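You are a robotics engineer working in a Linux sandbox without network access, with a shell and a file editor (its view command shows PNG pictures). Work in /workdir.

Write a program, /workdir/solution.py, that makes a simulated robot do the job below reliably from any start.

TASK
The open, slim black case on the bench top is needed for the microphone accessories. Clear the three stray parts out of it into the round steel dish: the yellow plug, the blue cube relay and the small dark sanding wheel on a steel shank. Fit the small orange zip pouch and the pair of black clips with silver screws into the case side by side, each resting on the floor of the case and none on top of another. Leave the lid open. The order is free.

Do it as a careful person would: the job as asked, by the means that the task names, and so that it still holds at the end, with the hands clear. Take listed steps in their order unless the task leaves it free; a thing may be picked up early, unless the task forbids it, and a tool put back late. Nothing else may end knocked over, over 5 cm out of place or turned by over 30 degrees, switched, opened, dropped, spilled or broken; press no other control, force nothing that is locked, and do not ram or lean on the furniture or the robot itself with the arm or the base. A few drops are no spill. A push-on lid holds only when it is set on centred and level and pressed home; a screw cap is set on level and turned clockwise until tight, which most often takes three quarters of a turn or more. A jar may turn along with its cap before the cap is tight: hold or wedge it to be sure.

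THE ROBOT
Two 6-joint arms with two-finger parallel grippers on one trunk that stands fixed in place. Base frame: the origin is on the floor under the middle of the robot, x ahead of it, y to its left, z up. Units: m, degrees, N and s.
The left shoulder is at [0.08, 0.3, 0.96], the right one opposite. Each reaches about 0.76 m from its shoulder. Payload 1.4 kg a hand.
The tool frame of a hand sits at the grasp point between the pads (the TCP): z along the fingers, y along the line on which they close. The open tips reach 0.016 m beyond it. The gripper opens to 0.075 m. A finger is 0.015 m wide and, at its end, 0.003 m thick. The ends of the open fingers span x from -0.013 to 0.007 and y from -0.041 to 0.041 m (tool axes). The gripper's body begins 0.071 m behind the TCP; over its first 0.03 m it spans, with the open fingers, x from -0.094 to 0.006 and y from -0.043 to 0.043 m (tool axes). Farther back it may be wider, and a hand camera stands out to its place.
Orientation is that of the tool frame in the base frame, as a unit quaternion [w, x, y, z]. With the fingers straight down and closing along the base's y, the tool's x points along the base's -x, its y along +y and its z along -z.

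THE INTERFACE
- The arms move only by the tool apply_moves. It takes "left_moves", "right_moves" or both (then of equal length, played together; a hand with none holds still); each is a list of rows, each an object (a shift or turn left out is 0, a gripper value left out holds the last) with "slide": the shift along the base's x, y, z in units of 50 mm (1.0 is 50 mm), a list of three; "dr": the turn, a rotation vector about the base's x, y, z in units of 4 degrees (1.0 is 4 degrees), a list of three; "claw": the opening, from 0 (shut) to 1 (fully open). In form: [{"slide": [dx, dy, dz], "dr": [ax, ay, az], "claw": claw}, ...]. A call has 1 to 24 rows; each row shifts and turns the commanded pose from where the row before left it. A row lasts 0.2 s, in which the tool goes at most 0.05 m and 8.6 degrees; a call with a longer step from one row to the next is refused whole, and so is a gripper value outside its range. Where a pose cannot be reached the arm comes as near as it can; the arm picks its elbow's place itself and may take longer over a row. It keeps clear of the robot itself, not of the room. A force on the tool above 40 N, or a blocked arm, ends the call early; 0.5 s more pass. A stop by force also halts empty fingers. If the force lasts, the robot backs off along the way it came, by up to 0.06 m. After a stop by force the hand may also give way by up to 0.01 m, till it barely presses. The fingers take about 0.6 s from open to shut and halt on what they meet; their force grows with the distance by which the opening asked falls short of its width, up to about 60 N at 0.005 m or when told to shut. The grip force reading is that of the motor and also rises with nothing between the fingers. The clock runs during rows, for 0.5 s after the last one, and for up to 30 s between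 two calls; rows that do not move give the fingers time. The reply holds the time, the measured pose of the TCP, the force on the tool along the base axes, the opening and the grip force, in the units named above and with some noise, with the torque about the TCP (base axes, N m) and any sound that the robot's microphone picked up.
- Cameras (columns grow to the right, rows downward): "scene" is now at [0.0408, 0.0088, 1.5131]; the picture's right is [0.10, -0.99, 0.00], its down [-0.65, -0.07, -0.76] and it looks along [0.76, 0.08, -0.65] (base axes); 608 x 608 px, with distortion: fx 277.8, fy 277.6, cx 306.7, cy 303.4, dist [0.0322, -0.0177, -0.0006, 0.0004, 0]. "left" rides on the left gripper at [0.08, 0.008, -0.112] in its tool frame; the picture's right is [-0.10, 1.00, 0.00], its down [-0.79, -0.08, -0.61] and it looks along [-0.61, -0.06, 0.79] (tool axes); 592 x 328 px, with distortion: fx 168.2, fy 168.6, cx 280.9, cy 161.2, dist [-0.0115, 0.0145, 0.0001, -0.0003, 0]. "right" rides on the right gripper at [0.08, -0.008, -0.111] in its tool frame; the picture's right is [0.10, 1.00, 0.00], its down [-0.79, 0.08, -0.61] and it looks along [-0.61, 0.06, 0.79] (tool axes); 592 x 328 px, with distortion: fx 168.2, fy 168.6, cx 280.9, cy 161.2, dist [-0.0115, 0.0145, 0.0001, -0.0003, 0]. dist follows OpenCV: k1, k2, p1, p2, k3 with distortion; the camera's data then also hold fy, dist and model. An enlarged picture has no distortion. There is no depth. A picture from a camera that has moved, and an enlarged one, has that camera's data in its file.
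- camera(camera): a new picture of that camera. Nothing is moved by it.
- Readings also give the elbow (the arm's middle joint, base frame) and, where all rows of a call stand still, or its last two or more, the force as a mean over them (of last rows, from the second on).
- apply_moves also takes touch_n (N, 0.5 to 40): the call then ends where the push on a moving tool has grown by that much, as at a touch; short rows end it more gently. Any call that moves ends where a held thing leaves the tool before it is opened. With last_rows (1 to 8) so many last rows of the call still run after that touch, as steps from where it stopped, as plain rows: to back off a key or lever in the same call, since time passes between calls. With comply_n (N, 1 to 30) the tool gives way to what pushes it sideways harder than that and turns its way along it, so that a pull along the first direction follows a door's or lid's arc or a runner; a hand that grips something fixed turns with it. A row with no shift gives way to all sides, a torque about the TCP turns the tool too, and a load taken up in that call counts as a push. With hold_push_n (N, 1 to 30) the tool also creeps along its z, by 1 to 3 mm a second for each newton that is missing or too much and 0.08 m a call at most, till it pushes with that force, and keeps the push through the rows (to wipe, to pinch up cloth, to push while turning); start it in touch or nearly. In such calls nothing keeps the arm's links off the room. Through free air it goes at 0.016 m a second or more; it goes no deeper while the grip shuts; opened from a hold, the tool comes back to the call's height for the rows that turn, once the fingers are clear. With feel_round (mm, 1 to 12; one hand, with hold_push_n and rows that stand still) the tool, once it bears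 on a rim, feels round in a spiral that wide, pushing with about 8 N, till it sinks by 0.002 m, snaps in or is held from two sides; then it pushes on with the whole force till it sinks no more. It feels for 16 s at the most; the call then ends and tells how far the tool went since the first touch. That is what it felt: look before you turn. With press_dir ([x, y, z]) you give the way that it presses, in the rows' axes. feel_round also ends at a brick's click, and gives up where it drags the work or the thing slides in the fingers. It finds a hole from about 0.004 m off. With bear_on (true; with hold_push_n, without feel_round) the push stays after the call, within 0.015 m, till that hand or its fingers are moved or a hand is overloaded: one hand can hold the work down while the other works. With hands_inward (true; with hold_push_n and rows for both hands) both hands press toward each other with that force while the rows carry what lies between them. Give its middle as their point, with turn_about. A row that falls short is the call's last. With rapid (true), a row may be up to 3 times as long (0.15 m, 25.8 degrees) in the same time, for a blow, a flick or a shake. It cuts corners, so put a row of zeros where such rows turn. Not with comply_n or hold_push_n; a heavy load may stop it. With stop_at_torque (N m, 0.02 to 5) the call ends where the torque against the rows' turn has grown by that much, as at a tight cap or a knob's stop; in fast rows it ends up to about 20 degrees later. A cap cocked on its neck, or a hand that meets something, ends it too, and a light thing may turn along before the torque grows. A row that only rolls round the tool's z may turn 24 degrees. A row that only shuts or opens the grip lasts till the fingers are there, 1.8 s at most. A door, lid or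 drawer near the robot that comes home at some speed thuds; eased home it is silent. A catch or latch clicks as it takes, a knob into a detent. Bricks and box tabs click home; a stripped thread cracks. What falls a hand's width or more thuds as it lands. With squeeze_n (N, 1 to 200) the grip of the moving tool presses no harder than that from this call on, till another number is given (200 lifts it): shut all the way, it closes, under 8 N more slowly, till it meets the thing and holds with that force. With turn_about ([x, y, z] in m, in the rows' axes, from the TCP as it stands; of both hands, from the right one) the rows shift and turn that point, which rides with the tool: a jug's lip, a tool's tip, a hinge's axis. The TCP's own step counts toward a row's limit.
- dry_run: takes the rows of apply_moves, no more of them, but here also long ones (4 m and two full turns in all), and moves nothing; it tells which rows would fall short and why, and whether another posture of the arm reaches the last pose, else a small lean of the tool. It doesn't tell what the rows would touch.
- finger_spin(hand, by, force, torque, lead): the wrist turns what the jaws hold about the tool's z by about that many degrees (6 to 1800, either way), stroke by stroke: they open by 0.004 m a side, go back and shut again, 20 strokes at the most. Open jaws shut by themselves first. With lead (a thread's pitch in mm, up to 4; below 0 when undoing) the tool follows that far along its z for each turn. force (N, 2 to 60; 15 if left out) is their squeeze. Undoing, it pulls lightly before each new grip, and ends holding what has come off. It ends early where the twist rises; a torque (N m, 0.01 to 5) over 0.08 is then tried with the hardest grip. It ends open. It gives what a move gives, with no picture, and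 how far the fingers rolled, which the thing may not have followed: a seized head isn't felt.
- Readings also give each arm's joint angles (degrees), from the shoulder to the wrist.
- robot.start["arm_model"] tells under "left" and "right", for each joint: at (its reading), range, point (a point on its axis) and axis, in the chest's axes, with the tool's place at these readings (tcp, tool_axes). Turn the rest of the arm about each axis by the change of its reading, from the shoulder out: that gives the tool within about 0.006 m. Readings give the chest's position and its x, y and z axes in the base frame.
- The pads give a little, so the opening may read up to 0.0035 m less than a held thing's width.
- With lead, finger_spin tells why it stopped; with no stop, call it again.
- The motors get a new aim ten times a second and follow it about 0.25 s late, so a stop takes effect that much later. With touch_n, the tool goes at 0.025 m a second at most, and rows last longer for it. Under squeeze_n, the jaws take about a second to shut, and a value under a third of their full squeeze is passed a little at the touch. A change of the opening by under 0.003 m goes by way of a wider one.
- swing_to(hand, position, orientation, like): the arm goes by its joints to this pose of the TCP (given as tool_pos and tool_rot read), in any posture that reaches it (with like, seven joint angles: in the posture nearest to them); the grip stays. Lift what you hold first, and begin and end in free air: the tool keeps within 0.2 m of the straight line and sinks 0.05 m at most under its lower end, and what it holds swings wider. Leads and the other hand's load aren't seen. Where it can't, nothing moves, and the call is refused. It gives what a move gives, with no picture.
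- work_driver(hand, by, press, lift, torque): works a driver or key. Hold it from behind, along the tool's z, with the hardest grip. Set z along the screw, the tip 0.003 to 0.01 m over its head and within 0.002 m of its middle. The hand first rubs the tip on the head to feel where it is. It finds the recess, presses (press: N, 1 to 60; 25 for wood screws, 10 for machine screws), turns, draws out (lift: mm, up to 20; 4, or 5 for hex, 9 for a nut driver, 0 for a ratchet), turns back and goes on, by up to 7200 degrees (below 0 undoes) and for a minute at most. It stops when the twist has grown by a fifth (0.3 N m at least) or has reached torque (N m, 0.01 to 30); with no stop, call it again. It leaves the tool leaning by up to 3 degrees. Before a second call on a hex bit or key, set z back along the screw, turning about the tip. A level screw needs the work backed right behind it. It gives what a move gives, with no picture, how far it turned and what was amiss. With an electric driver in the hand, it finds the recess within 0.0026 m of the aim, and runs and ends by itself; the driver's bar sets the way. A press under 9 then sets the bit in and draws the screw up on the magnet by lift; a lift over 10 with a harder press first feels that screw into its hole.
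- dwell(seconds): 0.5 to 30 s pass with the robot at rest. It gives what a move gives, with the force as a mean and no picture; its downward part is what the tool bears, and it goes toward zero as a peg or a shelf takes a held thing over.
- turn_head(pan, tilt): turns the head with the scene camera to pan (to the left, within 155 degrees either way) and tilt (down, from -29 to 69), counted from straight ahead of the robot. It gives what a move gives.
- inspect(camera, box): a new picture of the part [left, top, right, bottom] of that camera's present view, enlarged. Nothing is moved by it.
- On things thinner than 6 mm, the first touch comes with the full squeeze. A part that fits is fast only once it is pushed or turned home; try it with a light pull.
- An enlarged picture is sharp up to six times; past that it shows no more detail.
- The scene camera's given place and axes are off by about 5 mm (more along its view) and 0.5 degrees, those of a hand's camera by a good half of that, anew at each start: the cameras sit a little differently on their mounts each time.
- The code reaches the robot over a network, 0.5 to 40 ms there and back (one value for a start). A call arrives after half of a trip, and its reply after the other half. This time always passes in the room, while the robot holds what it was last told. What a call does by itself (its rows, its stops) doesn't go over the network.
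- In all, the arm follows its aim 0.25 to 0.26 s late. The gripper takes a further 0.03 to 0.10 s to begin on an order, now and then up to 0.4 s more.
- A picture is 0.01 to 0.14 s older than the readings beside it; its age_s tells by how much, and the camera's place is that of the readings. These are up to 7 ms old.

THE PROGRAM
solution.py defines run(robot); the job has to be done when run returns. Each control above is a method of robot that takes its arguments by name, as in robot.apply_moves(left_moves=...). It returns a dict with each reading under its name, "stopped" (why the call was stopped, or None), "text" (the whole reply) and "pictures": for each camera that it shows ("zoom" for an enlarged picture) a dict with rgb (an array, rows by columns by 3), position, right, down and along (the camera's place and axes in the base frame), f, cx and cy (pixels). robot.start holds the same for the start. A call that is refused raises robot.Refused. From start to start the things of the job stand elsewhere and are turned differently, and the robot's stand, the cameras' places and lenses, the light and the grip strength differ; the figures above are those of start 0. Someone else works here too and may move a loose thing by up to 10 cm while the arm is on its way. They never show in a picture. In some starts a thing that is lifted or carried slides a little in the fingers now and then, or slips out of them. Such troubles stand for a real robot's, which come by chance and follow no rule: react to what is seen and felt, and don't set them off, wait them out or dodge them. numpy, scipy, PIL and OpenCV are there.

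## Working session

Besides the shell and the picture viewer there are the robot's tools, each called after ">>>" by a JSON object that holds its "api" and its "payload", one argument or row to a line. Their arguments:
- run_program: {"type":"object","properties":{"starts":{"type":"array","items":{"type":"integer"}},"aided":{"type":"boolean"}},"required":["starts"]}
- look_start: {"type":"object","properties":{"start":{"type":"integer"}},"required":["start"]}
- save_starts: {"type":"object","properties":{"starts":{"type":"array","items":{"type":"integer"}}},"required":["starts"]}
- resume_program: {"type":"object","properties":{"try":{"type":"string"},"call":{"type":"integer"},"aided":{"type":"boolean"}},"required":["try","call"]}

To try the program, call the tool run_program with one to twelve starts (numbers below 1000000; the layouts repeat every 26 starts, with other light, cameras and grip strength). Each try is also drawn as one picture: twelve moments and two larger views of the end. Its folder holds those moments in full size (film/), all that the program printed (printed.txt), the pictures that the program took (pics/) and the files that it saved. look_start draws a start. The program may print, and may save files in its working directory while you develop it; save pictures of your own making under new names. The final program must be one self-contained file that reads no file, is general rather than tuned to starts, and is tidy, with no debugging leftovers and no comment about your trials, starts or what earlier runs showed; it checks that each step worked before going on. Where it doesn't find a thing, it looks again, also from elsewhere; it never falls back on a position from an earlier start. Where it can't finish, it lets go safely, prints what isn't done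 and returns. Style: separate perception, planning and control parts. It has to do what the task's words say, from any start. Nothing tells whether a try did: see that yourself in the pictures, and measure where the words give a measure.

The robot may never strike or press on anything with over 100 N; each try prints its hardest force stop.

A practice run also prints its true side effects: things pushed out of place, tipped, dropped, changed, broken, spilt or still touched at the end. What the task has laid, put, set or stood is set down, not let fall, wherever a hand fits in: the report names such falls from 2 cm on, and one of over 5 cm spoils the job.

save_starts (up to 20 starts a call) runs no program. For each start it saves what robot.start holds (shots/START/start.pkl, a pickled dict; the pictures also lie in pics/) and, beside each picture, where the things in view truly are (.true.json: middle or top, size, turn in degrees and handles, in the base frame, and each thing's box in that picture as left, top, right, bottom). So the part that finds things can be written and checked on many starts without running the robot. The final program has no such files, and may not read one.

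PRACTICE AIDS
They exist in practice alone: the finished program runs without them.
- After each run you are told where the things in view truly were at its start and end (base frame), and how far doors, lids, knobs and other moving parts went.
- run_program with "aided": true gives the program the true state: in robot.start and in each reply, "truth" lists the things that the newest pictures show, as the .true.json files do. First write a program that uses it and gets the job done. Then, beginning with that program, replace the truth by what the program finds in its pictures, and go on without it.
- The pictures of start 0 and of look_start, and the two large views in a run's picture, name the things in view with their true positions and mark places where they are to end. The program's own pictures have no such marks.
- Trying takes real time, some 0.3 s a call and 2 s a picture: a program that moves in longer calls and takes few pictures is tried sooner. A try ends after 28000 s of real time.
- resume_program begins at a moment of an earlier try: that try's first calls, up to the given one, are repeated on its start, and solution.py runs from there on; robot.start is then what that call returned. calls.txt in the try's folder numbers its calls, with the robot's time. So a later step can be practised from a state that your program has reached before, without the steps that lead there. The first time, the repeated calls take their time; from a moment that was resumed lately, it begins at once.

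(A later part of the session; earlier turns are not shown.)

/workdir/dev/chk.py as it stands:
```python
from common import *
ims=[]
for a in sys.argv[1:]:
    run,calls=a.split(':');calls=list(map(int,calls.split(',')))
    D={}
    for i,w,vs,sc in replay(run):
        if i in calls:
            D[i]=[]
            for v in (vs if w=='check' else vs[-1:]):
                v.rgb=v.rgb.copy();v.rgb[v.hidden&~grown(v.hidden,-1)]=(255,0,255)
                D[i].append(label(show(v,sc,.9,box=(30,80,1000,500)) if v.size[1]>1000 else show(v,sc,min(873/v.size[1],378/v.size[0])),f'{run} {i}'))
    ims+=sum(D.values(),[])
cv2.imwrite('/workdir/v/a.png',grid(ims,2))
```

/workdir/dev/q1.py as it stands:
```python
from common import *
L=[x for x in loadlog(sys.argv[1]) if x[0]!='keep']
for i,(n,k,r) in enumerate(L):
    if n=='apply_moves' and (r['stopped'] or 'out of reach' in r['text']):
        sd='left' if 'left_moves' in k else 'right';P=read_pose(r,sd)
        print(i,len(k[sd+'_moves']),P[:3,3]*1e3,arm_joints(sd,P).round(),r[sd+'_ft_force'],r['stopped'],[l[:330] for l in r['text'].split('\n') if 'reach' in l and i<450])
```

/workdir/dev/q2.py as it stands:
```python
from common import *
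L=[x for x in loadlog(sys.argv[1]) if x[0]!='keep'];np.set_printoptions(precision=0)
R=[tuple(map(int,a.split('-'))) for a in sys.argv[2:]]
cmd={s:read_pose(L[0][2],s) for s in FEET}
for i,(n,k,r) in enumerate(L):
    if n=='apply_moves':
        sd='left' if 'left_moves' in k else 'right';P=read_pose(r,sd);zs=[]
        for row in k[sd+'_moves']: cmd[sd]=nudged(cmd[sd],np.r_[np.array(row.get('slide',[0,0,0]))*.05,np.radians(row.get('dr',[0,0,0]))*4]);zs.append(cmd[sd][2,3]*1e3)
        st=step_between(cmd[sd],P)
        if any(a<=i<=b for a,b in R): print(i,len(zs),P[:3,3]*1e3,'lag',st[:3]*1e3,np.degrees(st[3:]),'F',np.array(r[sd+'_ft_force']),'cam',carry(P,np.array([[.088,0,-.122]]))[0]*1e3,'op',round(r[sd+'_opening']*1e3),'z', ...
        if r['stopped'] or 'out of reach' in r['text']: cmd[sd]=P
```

```bash
cd /workdir; for s in 5 15 13; do echo == $s; grep -v "settle\|fix\|opening\|clear" runs/011_start$s/notes.txt | cut -c1-260; done
```

```text
== 5
[5] LIFT -5.999999999999998
[7] SCENE case:b(669,94,92)0.60 dish:b(570,-165,0)0.82 pouch:b(504,254,151)0.57 clip:b(530,29,-165)0.69 clip:b(515,126,167)0.67 MISSING yellow plug MISSING blue relay MISSING sanding wheel
[7] SCENE MISSING yellow plug MISSING blue relay MISSING sanding wheel
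[7]    nearer inf 18 [((15.6), ([593., 114.]), (167.0)), ((15.7), ([593.,  94.]), (167.0)), ((16.1), ([561., 114.]), (167.0)), ((16.3), ([561.,  94.]), (167.0))]
[21]    nearer inf 17 [((15.4), ([593., 114.]), (167.0)), ((15.5), ([593.,  94.]), (167.0)), ((15.8), ([561., 114.]), (167.0)), ((15.8), ([593.,  74.]), (167.0))]
[21] PLAN pouch>bench(523,291) l 0.4+4.8 [b0 t30 w40|b0 t28]
[48] SCENE pouch:b(526,292,-178)0.54 MISSING yellow plug MISSING blue relay MISSING sanding wheel
[48] SCENE MISSING yellow plug MISSING blue relay MISSING sanding wheel
[48]    nearer inf 18 [((12.4), ([593., 114.]), (167.0)), ((12.5), ([593.,  94.]), (167.0)), ((12.8), ([561., 114.]), (167.0)), ((12.8), ([593.,  74.]), (167.0))]
[48] PLAN  clip>bench(523,361) l 1.6+5.4 [b0 t50 w26|b1 t49]
[75] SCENE clip:b(527,361,171)0.54 MISSING yellow plug MISSING blue relay MISSING sanding wheel
[75] SCENE MISSING yellow plug MISSING blue relay MISSING sanding wheel
[75]    nearer inf 18 [((9.4), ([593., 114.]), (167.0)), ((9.5), ([593.,  94.]), (167.0)), ((9.8), ([561., 114.]), (167.0)), ((9.8), ([593.,  74.]), (167.0))]
[75] PLAN  clip>bench(510,436) l 1.1+5.7 [b0 t45 w26|b1 t46]
[92] STOP [0.  0.1] None None
[93] SETBACK the black clip does not get down
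[94] STOP [0. 0.] None None
[97]    again black clip [((0.04), 7)] 0.0 641
[100] STOP [0. 0.] None None
[104] SCENE clip:b(516,65,-173)0.72 MISSING yellow plug MISSING blue relay MISSING sanding wheel
[104] SCENE MISSING yellow plug MISSING blue relay MISSING sanding wheel
[104]    nearer inf 18 [((9.3), ([593., 114.]), (167.0)), ((9.4), ([593.,  94.]), (167.0)), ((9.7), ([593.,  74.]), (167.0)), ((9.8), ([561., 114.]), (167.0))]
[104] PLAN  clip>bench(515,426) l 0.8+12.1 [b0 t40 w26|b-3 t38]
[110]    again orange pouch [((0.19), 15)] 0.22 17
[113] STOP [0. 0.] None None
[123] SCENE clip:b(522,424,-173)0.39 MISSING yellow plug MISSING blue relay MISSING sanding wheel
[123] SCENE MISSING yellow plug MISSING blue relay MISSING sanding wheel
[123]    nearer inf 18 [((6.3), ([593., 114.]), (167.0)), ((6.4), ([593.,  94.]), (167.0)), ((6.7), ([593.,  74.]), (167.0)), ((6.8), ([561., 114.]), (167.0))]
[123] PLAN case>bench(593,114) l 2.7+2.3 [b10 t46 w26|b10 t46]
[129] STOP [0. 0.] None None
[129] SETBACK the fingers do not get to the case
[133] SCENE case:b(670,94,92)0.59 MISSING yellow plug MISSING blue relay MISSING sanding wheel
[133] SCENE MISSING yellow plug MISSING blue relay MISSING sanding wheel
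[133]    nearer inf 16 [((7.2), ([561., 114.]), (167.0)), ((7.3), ([593., 114.]), (167.0)), ((7.5), ([593.,  94.]), (167.0)), ((7.8), ([593.,  74.]), (167.0))]
[133] PLAN case>bench(561,114) l 3.0+3.0 [b15 t33 w26|b15 t33]
[139] STOP [0.  0.1] None None
[139] SETBACK the fingers do not get to the case
[140] STOP [0. 0.] None None
[141] STOP [0. 0.] None None
[143] SCENE case:b(671,91,92)0.68 MISSING yellow plug MISSING blue relay MISSING sanding wheel
[143] SCENE MISSING yellow plug MISSING blue relay MISSING sanding wheel
[143]    nearer inf 13 [((11.7), ([594., 111.]), (167.0)), ((11.8), ([594.,  91.]), (167.0)), ((12.0), ([594.,  71.]), (167.0)), ((12.2), ([561., 111.]), (167.0))]
[143] PLAN case>bench(594,111) l 8.1+7.6 [b10 t61 w26|b10 t61]
[144] STOP [0. 0.] None None
[150] SETBACK the fingers do not get to the case
[151] STOP [0. 0.] None None
[155] SCENE case:b(673,91,92)0.67 MISSING yellow plug MISSING blue relay MISSING sanding wheel
[155] SCENE MISSING yellow plug MISSING blue relay MISSING sanding wheel
[155]    nearer inf 0 []
[155] cpu 327
== 15
[5] LIFT -5.999999999999998
[7] SCENE case:b(642,177,79)0.44 dish:b(638,-98,0)0.67 pouch:b(506,308,76)0.59 clip:b(497,84,-156)0.71 clip:b(482,194,132)0.60 MISSING yellow plug MISSING blue relay MISSING sanding wheel
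[7] SCENE MISSING yellow plug MISSING blue relay MISSING sanding wheel
[7]    nearer inf 15 [((19.2), ([583., 137.]), (4.0)), ((19.7), ([583., 157.]), (4.0)), ((19.8), ([558., 157.]), (4.0)), ((31.0), ([558., 177.]), (4.0))]
[21]    nearer inf 15 [((19.2), ([583., 137.]), (4.0)), ((19.7), ([583., 157.]), (4.0)), ((19.8), ([558., 157.]), (4.0)), ((31.1), ([558., 177.]), (4.0))]
[21] PLAN pouch>bench(519,400) l 2.7+5.3 [b-10 t27 w40|b-1 t30]
[46] SCENE pouch:b(521,399,-2)0.43 MISSING yellow plug MISSING blue relay MISSING sanding wheel
[46] SCENE MISSING yellow plug MISSING blue relay MISSING sanding wheel
[46]    nearer inf 15 [((16.2), ([583., 137.]), (4.0)), ((16.7), ([583., 157.]), (4.0)), ((16.8), ([558., 157.]), (4.0)), ((28.0), ([558., 177.]), (4.0))]
[46] PLAN  clip>bench(526,-37) l 2.0+4.8 [b0 t50 w26|b-3 t51]
[74] SCENE case:b(642,183,77)0.50 clip:b(527,-37,152)0.70 MISSING yellow plug MISSING blue relay MISSING sanding wheel
[74] SCENE MISSING yellow plug MISSING blue relay MISSING sanding wheel
[74]    nearer inf 16 [((17.6), ([556., 163.]), (2.0)), ((17.7), ([582., 163.]), (2.0)), ((18.1), ([582., 143.]), (2.0)), ((19.3), ([561., 203.]), (167.0))]
[74] PLAN  clip>bench(506,465) l 1.6+5.6 [b0 t45 w26|b2 t47]
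[100] SCENE dish:b(640,-98,0)0.68 clip:b(513,465,-171)0.45 MISSING yellow plug MISSING blue relay MISSING sanding wheel
[100] SCENE MISSING yellow plug MISSING blue relay MISSING sanding wheel
[100]    nearer inf 16 [((14.6), ([556., 163.]), (2.0)), ((14.7), ([582., 163.]), (2.0)), ((15.1), ([582., 143.]), (2.0)), ((16.3), ([561., 203.]), (167.0))]
[100] PLAN case>bench(556,163) l 10.7+10.7 [b-10 t36 w26|b-10 t36]
[118] SCENE case:b(530,185,-11)0.53 dish:b(638,-98,0)0.66 pouch:b(520,399,-2)0.54 plug:c(486,160,170)0.83 relay:c(544,152,-12)0.72 wheel:c(611,150,-7)0.38
[132] PLAN relay>dish(669,-79) r 4.3+0.6 [b-5 t45 w28|b-1 t45]
[158] SCENE case:b(527,179,-14)0.63 plug:c(482,156,-12)0.82 wheel:c(609,141,-8)0.41 relay:d(661,-84,-56)0.66
[158] PLAN  plug>dish(618,-85) r 4.4+2.0 [b0 t40 w44|b6 t39]
[189] SCENE case:b(527,177,-13)0.64 wheel:c(609,140,-8)0.41 plug:d(619,-91,-57)0.79
[189] PLAN wheel>bench(531,50) l 0.7+5.8 [b0 t35 w22|b-0 t35]
[219] SCENE wheel:b(530,47,35)0.61
[219] PLAN wheel>dish(633,-130) r 0.5+2.3 [b0 t30 w22|b7 t34]
[245] SCENE wheel:d(627,-130,-18)0.45
[245] PLAN pouch>case(588,178) l 0.4+4.2 [b0 t30 w40|b7 t31]
[273] SCENE dish:b(640,-98,0)0.69 relay:d(661,-84,-57)0.56 wheel:d(627,-130,-18)0.43 pouch:c(588,177,166)0.74
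[273] PLAN  clip>case(508,181) l 0.4+2.5 [b0 t30 w26|b-4 t30]
[301] SCENE clip:c(508,181,-106)0.61
[301] PLAN  clip>case(460,214) l 0.8+7.3 [b0 t40 w26|b6 t41]
[327] SCENE clip:c(464,214,173)0.62
[327] PLAN case>bench(628,195) l 11.0+10.9 [b-10 t36 w26|b-10 t36]
[335] STOP [0. 0.] stopped in row 1 (left hand): the held thing left the tool; the commanded pose is now the measured one None
[335] SETBACK the left arm stopped short
[340] SCENE case:b(509,184,-26)0.60 pouch:c(574,171,157)0.78 clip:c(497,186,-114)0.62 clip:c(458,226,166)0.61
[340] PLAN case>bench(628,195) l 13.7+14.5 [b-25 t42 w9|b-25 t42]
[356] STOP [0.  0.7] stopped in row 4 (left hand): the held thing left the tool; the commanded pose is now the measured one None
[356] SETBACK the left arm stopped short
[363] SCENE case:b(539,201,-5)0.51 pouch:c(604,214,-2)0.73 clip:c(526,201,-94)0.63 clip:c(475,223,-175)0.59
[363] PLAN case>bench(628,195) l 11.4+11.0 [b-10 t36 w26|b-10 t36]
[386] SCENE case:b(608,178,62)0.53 pouch:c(622,242,65)0.00 clip:c(607,170,-44)0.37 clip:c(562,127,-109)0.00
[388] LOOK 0.94 [591.8  78.  178.5]
[390] SCENE pouch:c(621,244,65)0.72 clip:c(563,129,-105)0.54
[390] PLAN case>bench(628,183) r 2.5+2.5 [b-10 t51 w26|b-10 t51]
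[414] SCENE case:b(624,176,75)0.59 dish:b(638,-98,0)0.69 relay:d(661,-84,-58)0.60 plug:d(619,-91,-57)0.78 pouch:c(622,244,78)0.00 clip:c(625,169,-31)0.00 clip:c(592,119,-92)0.00
[416] LOOK 0.84 [616.2 155.5 202.4]
[418] SCENE pouch:c(624,243,78)0.69 clip:c(623,165,-15)0.46 clip:c(595,116,-103)0.49
[420] cpu 297
== 13
[5] LIFT -12.0
[7] SCENE case:b(696,240,-7)0.56 dish:b(630,-14,0)0.76 plug:c(649,220,173)0.88 relay:c(704,214,82)0.62 wheel:c(771,208,-6)0.35 pouch:b(503,308,78)0.64 clip:b(522,117,176)0.79 clip:b(477,197,63)0.59
[7]    nearer 81.6 12 [((12.9), ([586., 240.]), (-7.0)), ((12.9), ([614., 240.]), (-7.0)), ((13.1), ([586., 220.]), (-7.0)), ((13.2), ([559., 240.]), (-7.0))]
[21]    nearer 81.6 12 [((13.4), ([586., 240.]), (-7.0)), ((13.6), ([559., 240.]), (-7.0)), ((13.7), ([559., 220.]), (-7.0)), ((13.7), ([614., 240.]), (-7.0))]
[21] PLAN pouch>bench(504,11) l 0.2+7.0 [b0 t20 w40|b-1 t21]
[50] SCENE pouch:b(505,11,82)0.70
[50]    nearer 81.6 12 [((10.9), ([559., 260.]), (-7.0)), ((11.0), ([586., 240.]), (-7.0)), ((11.2), ([559., 240.]), (-7.0)), ((11.3), ([614., 240.]), (-7.0))]
[50] PLAN  clip>bench(541,160) l 0.0+5.0 [b0 t10 w26|b-1 t12]
[76] SCENE clip:b(541,159,-6)0.63
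[76]    nearer 81.6 12 [((7.9), ([559., 260.]), (-7.0)), ((11.0), ([586., 240.]), (-7.0)), ((11.2), ([559., 240.]), (-7.0)), ((11.3), ([614., 240.]), (-7.0))]
[76] PLAN case>bench(559,260) l 1.8+1.2 [b5 t25 w9|b5 t25]
[97] SCENE case:b(553,261,-9)0.57 plug:c(506,243,172)0.87 relay:c(561,236,-9)0.58 wheel:c(628,230,-6)0.44
[97] PLAN relay>dish(604,8) l 1.5+1.6 [b0 t35 w28|b-1 t41]
[123] SCENE relay:d(601,9,-44)0.60
[123] PLAN wheel>dish(598,-34) l 1.0+4.9 [b0 t40 w22|b4 t44]
[148] SCENE wheel:d(598,-34,-50)0.53
[148] PLAN  plug>dish(652,14) l 3.6+3.9 [b-5 t50 w26|b-14 t47]
[170] SCENE plug:d(648,14,177)0.90
[170] PLAN pouch>case(618,256) l 0.6+0.6 [b0 t35 w40|b1 t33]
[199] SCENE pouch:c(624,255,170)0.77
[199] PLAN  clip>case(531,282) l 0.6+1.3 [b0 t15 w26|b1 t16]
[224] SCENE case:b(554,260,-9)0.58 pouch:c(624,255,170)0.76 clip:c(532,282,173)0.56
[224] PLAN  clip>case(529,239) l 0.1+1.1 [b0 t15 w26|b-1 t16]
[249] SCENE clip:c(530,242,-17)0.60
[249] PLAN case>bench(682,240) l 0.5+0.6 [b-5 t21 w9|b-5 t21]
[264] STOP [0.  0.1] None out of reach, approached as far as the arm can: row 1 (row 1: the arm can't take that pose from this posture; short by 0.0 m and 4.0 deg
[268] SCENE case:b(664,243,-8)0.65 pouch:c(734,239,171)0.78 clip:c(641,265,175)0.56 clip:c(640,225,-18)0.49
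[268] PLAN case>bench(682,240) l 0.6+0.7 [b-5 t21 w9|b-5 t21]
[281] STOP [0.  0.1] None out of reach, approached as far as the arm can: row 1 (row 1: the arm can't take that pose from this posture; short by 0.0 m and 4.0 deg
[285] SCENE case:b(666,243,-8)0.65 pouch:c(736,238,171)0.79 clip:c(642,264,176)0.57 clip:c(642,224,-19)0.49
[285] PLAN case>bench(682,240) l 0.5+0.6 [b-5 t21 w9|b-5 t21]
[298] STOP [0.  0.1] None out of reach, approached as far as the arm can: row 1 (row 1: the arm can't take that pose from this posture; short by 0.0 m and 4.0 deg
[302] SCENE case:b(666,243,-8)0.64 pouch:c(736,239,172)0.78 clip:c(642,264,174)0.56 clip:c(642,224,-15)0.50
[302] cpu 190
```

View /workdir/runs/011_start5/film.png

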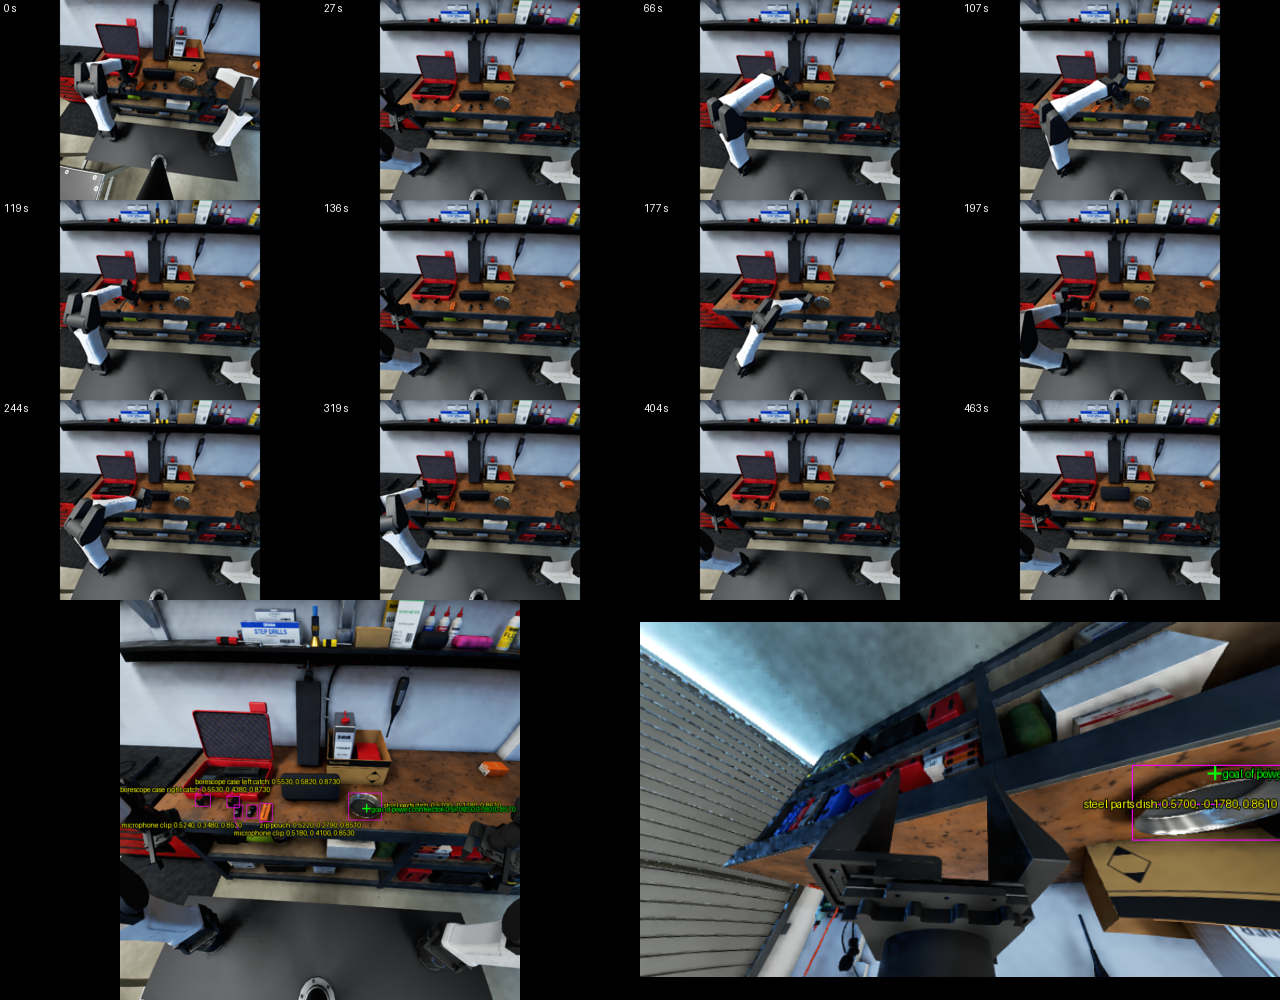

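```bash
cd /workdir/dev && python3 q2.py 011_start5 86-94 124-131 134-141 144-152; grep "^\[\(8[6-9]\|9[0-3]\|12[3-9]\|13[0-9]\|14[0-9]\|150\)\]" ../runs/011_start5/notes.txt | grep "settle\|fix"; python3 chk.py 011_start5:90,128,138; echo; python3 q2.py 011_start15 101-116 328-338 341-360 364-384
```

```text
86 9 [480. 113.  81.] lag [-0.  0. -8.] [ 1.  1. -0.] F [ 2. -0. -2.] cam [334. 143.  99.] op 25 z 33 89
87 16 [503. 415.  87.] lag [-1. -3. -2.] [-0.  0. -1.] F [-4. -0. -1.] cam [387. 320. 102.] op 25 z 89 89
88 1 [504. 418.  87.] lag [-1. -3. -2.] [ 0.  0. -1.] F [-4. -2. -1.] cam [388. 323. 101.] op 25 z 89 89
92 8 [531. 427.  79.] lag [29.  6. 53.] [  2. -10.   1.] F [-3. -2. 12.] cam [418. 329.  69.] op 25 z 26 80
93 5 [509. 421.  79.] lag [25.  5. 25.] [ 2. -8.  1.] F [0. 0. 3.] cam [395. 323.  87.] op 25 z 45 53
94 19 [489.  54.  55.] lag [-1.  2.  1.] [-0. -0. -0.] F [-7.  6. -1.] cam [342.  35.  82.] op 25 z 53 54
124 1 [272. 474. 132.] lag [ 0. -1. -3.] [-0.  0. -0.] F [ 1. -0. -1.] cam [182. 400. 228.] op 44 z 135 135
125 23 [542. 123. 192.] lag [0. 3. 3.] [ 0. -1.  0.] F [-11.   2.  -6.] cam [527. 270. 224.] op 44 z 135 189
129 8 [577. 109. 159.] lag [12. -2. 30.] [-2. -6. -1.] F [-9.  2. -2.] cam [563. 257. 184.] op 44 z 129 177
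130 9 [545. 116. 210.] lag [-1.  1.  3.] [ 0. -1. -0.] F [-11.   1.  -5.] cam [532. 263. 242.] op 44 z 154 207
131 23 [272. 474. 133.] lag [ 1. -1.  1.] [-0. -0. -1.] F [2. 1. 2.] cam [180. 402. 227.] op 44 z 132 205
134 1 [272. 474. 132.] lag [ 0. -1.  1.] [-0. -0. -1.] F [1. 0. 1.] cam [180. 402. 227.] op 44 z 132 132
135 20 [547. 195. 190.] lag [-0.  3.  3.] [ 0. -1.  1.] F [-10.   1.  -5.] cam [519. 327. 255.] op 44 z 133 187
139 9 [585. 171. 167.] lag [21. 17. 41.] [ 1. -8.  2.] F [-3.  4.  5.] cam [547. 302. 230.] op 44 z 126 172
140 9 [554. 198. 203.] lag [-1. -1.  1.] [ 0. -0.  0.] F [-7.  0. -5.] cam [528. 330. 270.] op 44 z 149 201
141 21 [272. 470. 125.] lag [ 2. -1. -0.] [-0.  0. -1.] F [2. 1. 1.] cam [174. 401. 216.] op 44 z 125 201
144 1 [270. 470. 124.] lag [ 0. -1. -1.] [-0.  0. -1.] F [2. 1. 0.] cam [173. 400. 216.] op 44 z 125 125
145 24 [550. 118. 194.] lag [1. 3. 0.] [ 0. -0.  1.] F [1. 0. 0.] cam [550. 268. 185.] op 44 z 125 193
146 1 [559. 115. 186.] lag [0. 4. 3.] [ 0. -1.  1.] F [-11.  -0.  -4.] cam [559. 265. 177.] op 44 z 183 183
150 8 [584. 106. 129.] lag [1. 2. 6.] [ 0. -1.  0.] F [-5. -0.  0.] cam [586. 256. 119.] op 44 z 123 164
151 9 [552. 108. 166.] lag [ 1. -1. -7.] [ 0.  1. -0.] F [13.  1.  3.] cam [555. 258. 157.] op 44 z 120 174
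152 24 [286. 456. 135.] lag [ 3. -0.  1.] [-0. -0. -1.] F [ 1. -1.  0.] cam [181. 398. 225.] op 44 z 134 180
[88]    settle 1 miss [0.1 0.4 1.6] lead [ 0.9  2.8 -0. ] bent 0.7 elbow 96.0
[89]    fix (([ 0.4, -2.2, -0.4]), ([0.4, 0.4, 0.3]))
[92]    settle 0 miss [-29.6  -6.3 -52.9] lead [19.3  4.  37.8] bent 4.6 elbow 104.0
[125]    settle 0 miss [ 5.8 -0.8  5.8] lead [ 0. -0.  0.] bent 3.8 elbow 27.0
[126]    fix (([2.1, 1.1, 2.5]), ([1.8, 1.1, 2.3]))
[129]    settle 0 miss [ -6.1   4.6 -20.7] lead [ 1.  -0.7  3.5] bent 4.6 elbow 37.0
[135]    settle 0 miss [ 7.2 -1.3  8.6] lead [ 0.  0. -0.] bent 3.0 elbow 28.0
[136]    fix (([0.4, 2.4, 1.1]), ([0.8, 1.1, 1.2]))
[139]    settle 0 miss [-14.2 -14.6 -27.9] lead [ 6.5  6.8 13.3] bent 4.6 elbow 41.0
[146]    settle 0 miss [ 8.2  1.7 12.7] lead [0. 0. 0.] bent 3.4 elbow 28.0
[147]    fix (([1.8, 0.9, 2.1]), ([3.8, 2.2, 3.1]))
[150]    settle 0 miss [7.3 3.  9.6] lead [ 0.  0. -0.] bent 3.7 elbow 34.0

101 1 [274. 464. 139.] lag [ 1. -1. -2.] [-0. -0. -0.] F [-0. -0. -1.] cam [183. 390. 234.] op 44 z 141 141
102 20 [549. 243. 195.] lag [-1.  2.  1.] [-1.  0. -0.] F [-9.  3. -5.] cam [477. 121. 247.] op 44 z 141 194
106 8 [559. 236. 135.] lag [-0.  1.  1.] [-0.  1. -0.] F [ 4. -1.  2.] cam [488. 114. 187.] op 44 z 134 188
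107 1 [559. 236. 133.] lag [-1.  1. -0.] [-0.  1. -0.] F [ 2. -0.  1.] cam [488. 114. 185.] op 44 z 133 133
108 1 [559. 238. 131.] lag [-1.  3. -3.] [-0.  1.  0.] F [ 9. -3.  4.] cam [489. 115. 182.] op 21 z 133 133
110 24 [482. 247. 130.] lag [-2. -2. -4.] [0. 2. 0.] F [ 4. -2.  2.] cam [394. 137. 182.] op 21 z 134 134
111 24 [546. 280. 130.] lag [-8.  1. -5.] [1. 2. 0.] F [-10.  -1.  -1.] cam [406. 264. 183.] op 21 z 134 134
112 16 [586. 261. 130.] lag [-4.  8. -4.] [2. 1. 0.] F [-2.  1. -1.] cam [450. 297. 184.] op 21 z 134 134
114 1 [589. 258. 132.] lag [-1.  5. -2.] [1. 1. 0.] F [-0. -1.  0.] cam [452. 294. 184.] op 44 z 134 134
115 8 [572. 268. 185.] lag [ 1.  1. -7.] [0. 1. 0.] F [ 9. -0.  3.] cam [436. 305. 237.] op 44 z 140 192
116 20 [277. 464. 141.] lag [ 4. -1. -0.] [-0. -0. -0.] F [4. 3. 3.] cam [186. 390. 235.] op 44 z 141 204
328 1 [274. 462. 140.] lag [ 0. -2. -0.] [0. 0. 0.] F [-2. -2. -2.] cam [185. 387. 234.] op 44 z 140 140
329 18 [531. 281. 196.] lag [1. 2. 2.] [ 1. -0.  0.] F [-7. -1. -4.] cam [407. 352. 245.] op 44 z 143 203
333 9 [546. 264. 142.] lag [ 1. -0.  8.] [ 0. -1. -0.] F [6. 2. 4.] cam [423. 337. 190.] op 44 z 134 189
334 1 [544. 264. 134.] lag [ 1. -1.  5.] [ 0. -0. -0.] F [4. 1. 2.] cam [422. 337. 182.] op 44 z 129 129
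335 1 [545. 264. 133.] lag [ 2. -0.  4.] [-0. -0.  1.] F [ 1. -1.  1.] cam [422. 336. 181.] op 22 z 129 129
336 1 [545. 264. 133.] lag [ 0.  0. -0.] [0. 0. 0.] F [ 1.  0. -0.] cam [422. 336. 180.] op 44 z 133 133
337 8 [532. 277. 186.] lag [ 1. -1. -6.] [0. 1. 0.] F [-4. -2. -4.] cam [409. 348. 236.] op 44 z 140 192
338 18 [277. 461. 139.] lag [ 2. -2. -1.] [-1.  0. -1.] F [2. 2. 2.] cam [186. 389. 234.] op 44 z 140 192
341 1 [275. 462. 139.] lag [ 1. -2. -1.] [-0. -0. -0.] F [4. 2. 2.] cam [184. 388. 234.] op 32 z 140 140
342 24 [505. 140.  98.] lag [-3.  3.  2.] [1. 0. 0.] F [-10.   1.  -1.] cam [408. 246. 145.] op 28 z 96 165
343 1 [509. 137.  98.] lag [-1.  3.  2.] [ 0. -0.  0.] F [-6.  2. -2.] cam [413. 243. 143.] op 28 z 96 96
347 9 [516. 115.  43.] lag [ 2. -0.  8.] [-0. -1. -0.] F [-0.  0.  1.] cam [421. 222.  87.] op 28 z 36 91
348 1 [514. 115.  38.] lag [1. 0. 7.] [-0. -0. -0.] F [1. 1. 1.] cam [419. 223.  82.] op 28 z 31 31
349 1 [515. 114.  38.] lag [ 2. -1.  8.] [-0. -1. -0.] F [ 4. -0.  2.] cam [419. 221.  81.] op 28 z 30 30
350 1 [515. 115.  38.] lag [ 3. -0.  9.] [-0. -1. -0.] F [ 7. -0.  4.] cam [419. 222.  81.] op 27 z 28 28
351 1 [515. 114.  37.] lag [ 3. -1. 10.] [-0. -1. -0.] F [ 4. -0.  4.] cam [419. 222.  80.] op 27 z 27 27
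352 1 [515. 114.  37.] lag [ 4. -1. 11.] [-0. -1. -0.] F [ 4. -0.  3.] cam [419. 222.  80.] op 27 z 26 26
353 1 [515. 114.  36.] lag [ 4. -1. 10.] [-0. -1. -0.] F [ 4. -0.  4.] cam [419. 222.  80.] op 13 z 26 26
355 24 [563. 145.  39.] lag [ 8. -0.  4.] [ 1. -2. -2.] F [ 7. -1.  0.] cam [420. 169.  80.] op 11 z 36 36
356 24 [567. 147.  48.] lag [ -7. -46.  13.] [  0.  -3. -43.] F [-4.  0. -0.] cam [423. 161.  88.] op 0 z 35 36
358 1 [567. 147.  48.] lag [ 0. -0.  0.] [ 0. -0.  0.] F [-3.  0. -0.] cam [423. 161.  88.] op 27 z 48 48
359 8 [545. 150.  97.] lag [ -3.   0. -12.] [0. 1. 0.] F [-4.  1. -4.] cam [401. 164. 140.] op 27 z 56 108
360 24 [353. 382. 173.] lag [-1. -2. -4.] [-0.  1.  0.] F [-0.  1. -0.] cam [245. 321. 258.] op 27 z 108 261
364 1 [274. 464. 138.] lag [-1.  0. -2.] [0. 0. 0.] F [0. 0. 2.] cam [184. 389. 232.] op 44 z 140 140
365 16 [502. 315. 191.] lag [-5.  1. -3.] [1. 1. 1.] F [-8. -1. -5.] cam [370. 366. 243.] op 44 z 140 194
366 1 [507. 314. 190.] lag [-4.  1. -3.] [1. 1. 1.] F [-6. -1. -4.] cam [375. 366. 242.] op 44 z 194 194
370 10 [540. 292. 137.] lag [-3.  2.  3.] [ 0. -0.  0.] F [1. 0. 1.] cam [408. 345. 185.] op 44 z 133 185
371 1 [541. 289. 131.] lag [-5.  1. -0.] [ 0.  0. -0.] F [-3.  1. -0.] cam [409. 342. 181.] op 44 z 132 132
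372 1 [542. 289. 131.] lag [-5.  1. -2.] [ 0.  0. -0.] F [-5. -1. -2.] cam [411. 342. 180.] op 44 z 133 133
373 1 [546. 290. 133.] lag [-3.  1. -2.] [ 0. -0. -0.] F [-5. -0. -2.] cam [414. 343. 182.] op 44 z 135 135
374 1 [545. 289. 133.] lag [-0.  0. -1.] [ 0. -0. -0.] F [-2. -0. -0.] cam [413. 343. 182.] op 44 z 135 135
375 1 [544. 291. 131.] lag [ 0.  1. -3.] [0. 0. 0.] F [8. 1. 3.] cam [412. 344. 181.] op 44 z 135 135
376 1 [543. 290. 129.] lag [-1.  0. -6.] [1. 1. 0.] F [ 4.  1. -1.] cam [411. 342. 180.] op 21 z 135 135
378 24 [486. 274. 129.] lag [ 2.  8. -6.] [2. 1. 1.] F [4. 1. 2.] cam [351. 229. 178.] op 21 z 133 134
379 24 [440. 217. 128.] lag [-8.  6. -6.] [ 1.  2. -0.] F [-4.  4.  1.] cam [369.  94. 178.] op 21 z 134 134
380 18 [525. 213. 128.] lag [-12.   2.  -7.] [ 1.  2. -0.] F [-10.   3.  -0.] cam [455.  90. 179.] op 21 z 134 135
382 1 [529. 212. 131.] lag [-7.  1. -4.] [ 0.  1. -0.] F [-5.  1. -1.] cam [459.  90. 182.] op 44 z 135 135
383 8 [518. 216. 177.] lag [ -2.  -1. -13.] [ 0.  1. -0.] F [-1. -0. -2.] cam [448.  94. 229.] op 44 z 138 190
384 20 [273. 465. 136.] lag [-2.  1. -4.] [0. 1. 0.] F [ 2.  0. -1.] cam [185. 389. 232.] op 44 z 140 200
```

View /workdir/v/a.png

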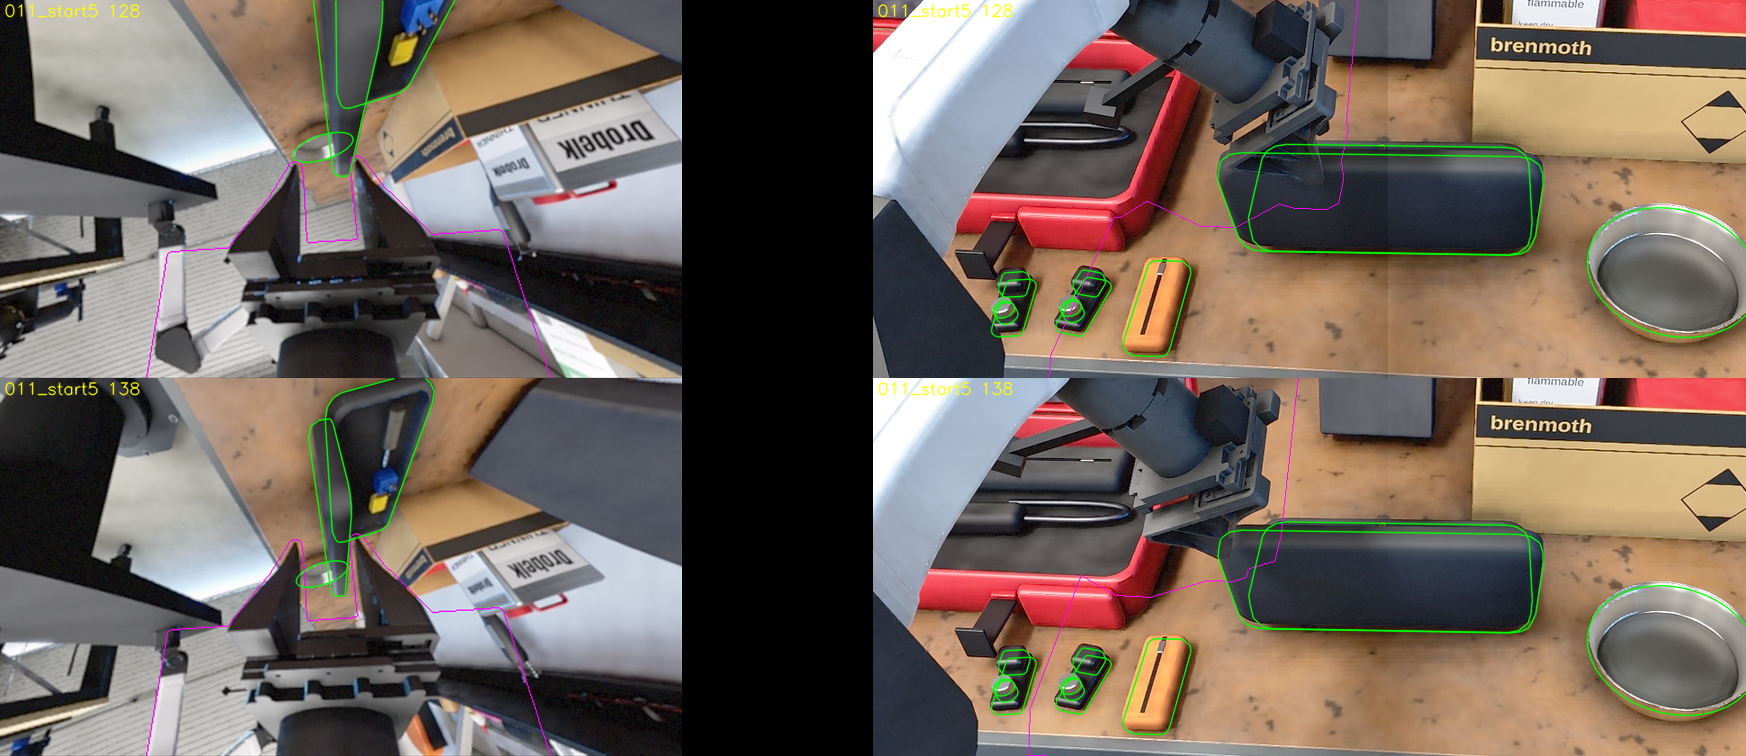

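```bash
cd /workdir/dev && python3 q2.py 011_start13 84-93 256-265 275-282; python3 q1.py 011_start13; grep "^\[\(25[5-9]\|26[0-4]\|27[5-9]\|280\)\]" ../runs/011_start13/notes.txt | grep "settle\|fix\|open"; python3 chk.py 011_start15:105,332,369
```

```text
84 1 [569. 275.  34.] lag [-3. -2.  4.] [-1.  0. -0.] F [-6.  2.  1.] cam [565. 305. 181.] op 27 z 30 30
85 1 [569. 275.  34.] lag [-3. -2.  5.] [-1.  0. -0.] F [-7.  1.  0.] cam [565. 305. 181.] op 27 z 29 29
86 1 [570. 275.  32.] lag [-3. -2.  4.] [-1.  0. -0.] F [-6.  1.  0.] cam [566. 305. 180.] op 27 z 28 28
87 1 [569. 275.  31.] lag [-4. -2.  3.] [-1.  1. -0.] F [-7.  2.  0.] cam [567. 305. 179.] op 9 z 28 28
89 24 [452. 297.  31.] lag [-0.  3. -3.] [ 0.  2. -2.] F [ 6. -2.  1.] cam [453. 325. 179.] op 8 z 33 34
90 4 [430. 299.  31.] lag [-2.  2. -3.] [ 0.  2. -1.] F [ 6. -1.  0.] cam [431. 327. 179.] op 8 z 34 34
92 1 [429. 299.  31.] lag [-3.  2. -3.] [ 0.  3. -2.] F [-1.  2.  0.] cam [433. 327. 179.] op 27 z 34 34
93 8 [422. 302.  84.] lag [-3.  2. -7.] [-0.  1. -0.] F [ 0. -0. -2.] cam [420. 331. 232.] op 27 z 38 91
256 1 [424. 277.  33.] lag [2. 0. 3.] [-0. -0. -0.] F [ 0. -0.  2.] cam [394. 156. 117.] op 27 z 30 30
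257 1 [422. 276.  31.] lag [0. 0. 2.] [-0. -0. -0.] F [1. 1. 2.] cam [392. 155. 115.] op 27 z 29 29
258 1 [422. 276.  30.] lag [-1.  0.  1.] [-0.  0. -0.] F [-3.  1.  1.] cam [393. 156. 115.] op 27 z 29 29
259 1 [422. 276.  30.] lag [-0.  0.  1.] [ 0. -0. -0.] F [-3.  1. -0.] cam [393. 155. 114.] op 8 z 29 29
261 24 [523. 258.  31.] lag [-17.   5.   1.] [ 0.  4. -1.] F [-8.  3.  0.] cam [503. 135. 116.] op 8 z 30 31
262 2 [533. 255.  31.] lag [-17.   5.   1.] [ 0.  4. -1.] F [-12.   4.   0.] cam [513. 133. 116.] op 8 z 30 30
264 1 [532. 257.  31.] lag [-18.   7.   1.] [ 0.  4. -1.] F [-1. -1.  1.] cam [512. 134. 116.] op 27 z 30 30
265 9 [506. 260.  81.] lag [ 16.  -6. -12.] [-0.  1. -0.] F [ 1. -0. -2.] cam [488. 138. 166.] op 27 z 39 93
275 1 [534. 258.  32.] lag [18. -5.  3.] [-0. -1. -0.] F [-0.  1.  2.] cam [506. 136. 117.] op 27 z 29 29
276 1 [533. 257.  31.] lag [18. -4.  2.] [-0. -0. -0.] F [ 1. -0.  2.] cam [505. 136. 115.] op 27 z 28 28
277 1 [533. 257.  30.] lag [18. -4.  2.] [-0. -1. -0.] F [ 3. -0.  3.] cam [505. 135. 114.] op 9 z 28 28
279 4 [535. 256.  30.] lag [ 3. -1. -1.] [ 0.  3. -1.] F [-8.  3.  0.] cam [514. 133. 115.] op 8 z 31 31
281 1 [534. 257.  31.] lag [ 1.  1. -0.] [ 0.  4. -1.] F [ 1.  1. -0.] cam [513. 135. 116.] op 27 z 31 31
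282 9 [508. 260.  80.] lag [ 16.  -7. -12.] [0. 1. 0.] F [-2.  1. -2.] cam [490. 138. 164.] op 27 z 38 92
264 1 [532.5 256.7  31.3] [ -7.  40.  43.  87. -20. -87.] [-0.7, -0.7, 0.8] None ["left hand out of reach, approached as far as the arm can: row 1 (row 1: the arm can't take that pose from this posture; short by 0.0 m and 4.0 degrees)"]
281 1 [533.6 257.3  30.8] [ -7.  40.  43.  86. -20. -87.] [1.0, 0.7, -0.2] None ["left hand out of reach, approached as far as the arm can: row 1 (row 1: the arm can't take that pose from this posture; short by 0.0 m and 4.0 degrees)"]
298 1 [534.4 256.9  30.7] [ -7.  40.  43.  86. -20. -87.] [0.2, 0.6, 0.6] None ["left hand out of reach, approached as far as the arm can: row 1 (row 1: the arm can't take that pose from this posture; short by 0.0 m and 4.0 degrees)"]
[258]    settle 3 miss [1.2 0.  1.1] lead [-0.4 -0.3 -2.4] bent 0.3 elbow 91.0
[259]    opening 8.2 of 9.0 35.5
[262]    settle 0 miss [16.5 -5.2 -0.5] lead [0. 0. 0.] bent 3.7 elbow 41.0
[276]    settle 2 miss [-0.1 -0.4 -0.3] lead [-0.5 -1.9 -3.1] bent 0.6 elbow 52.0
[277]    opening 8.7 of 9.0 38.0
[279]    settle 0 miss [14.7 -5.3  0.2] lead [ 0. -0.  0.] bent 3.3 elbow 41.0
```

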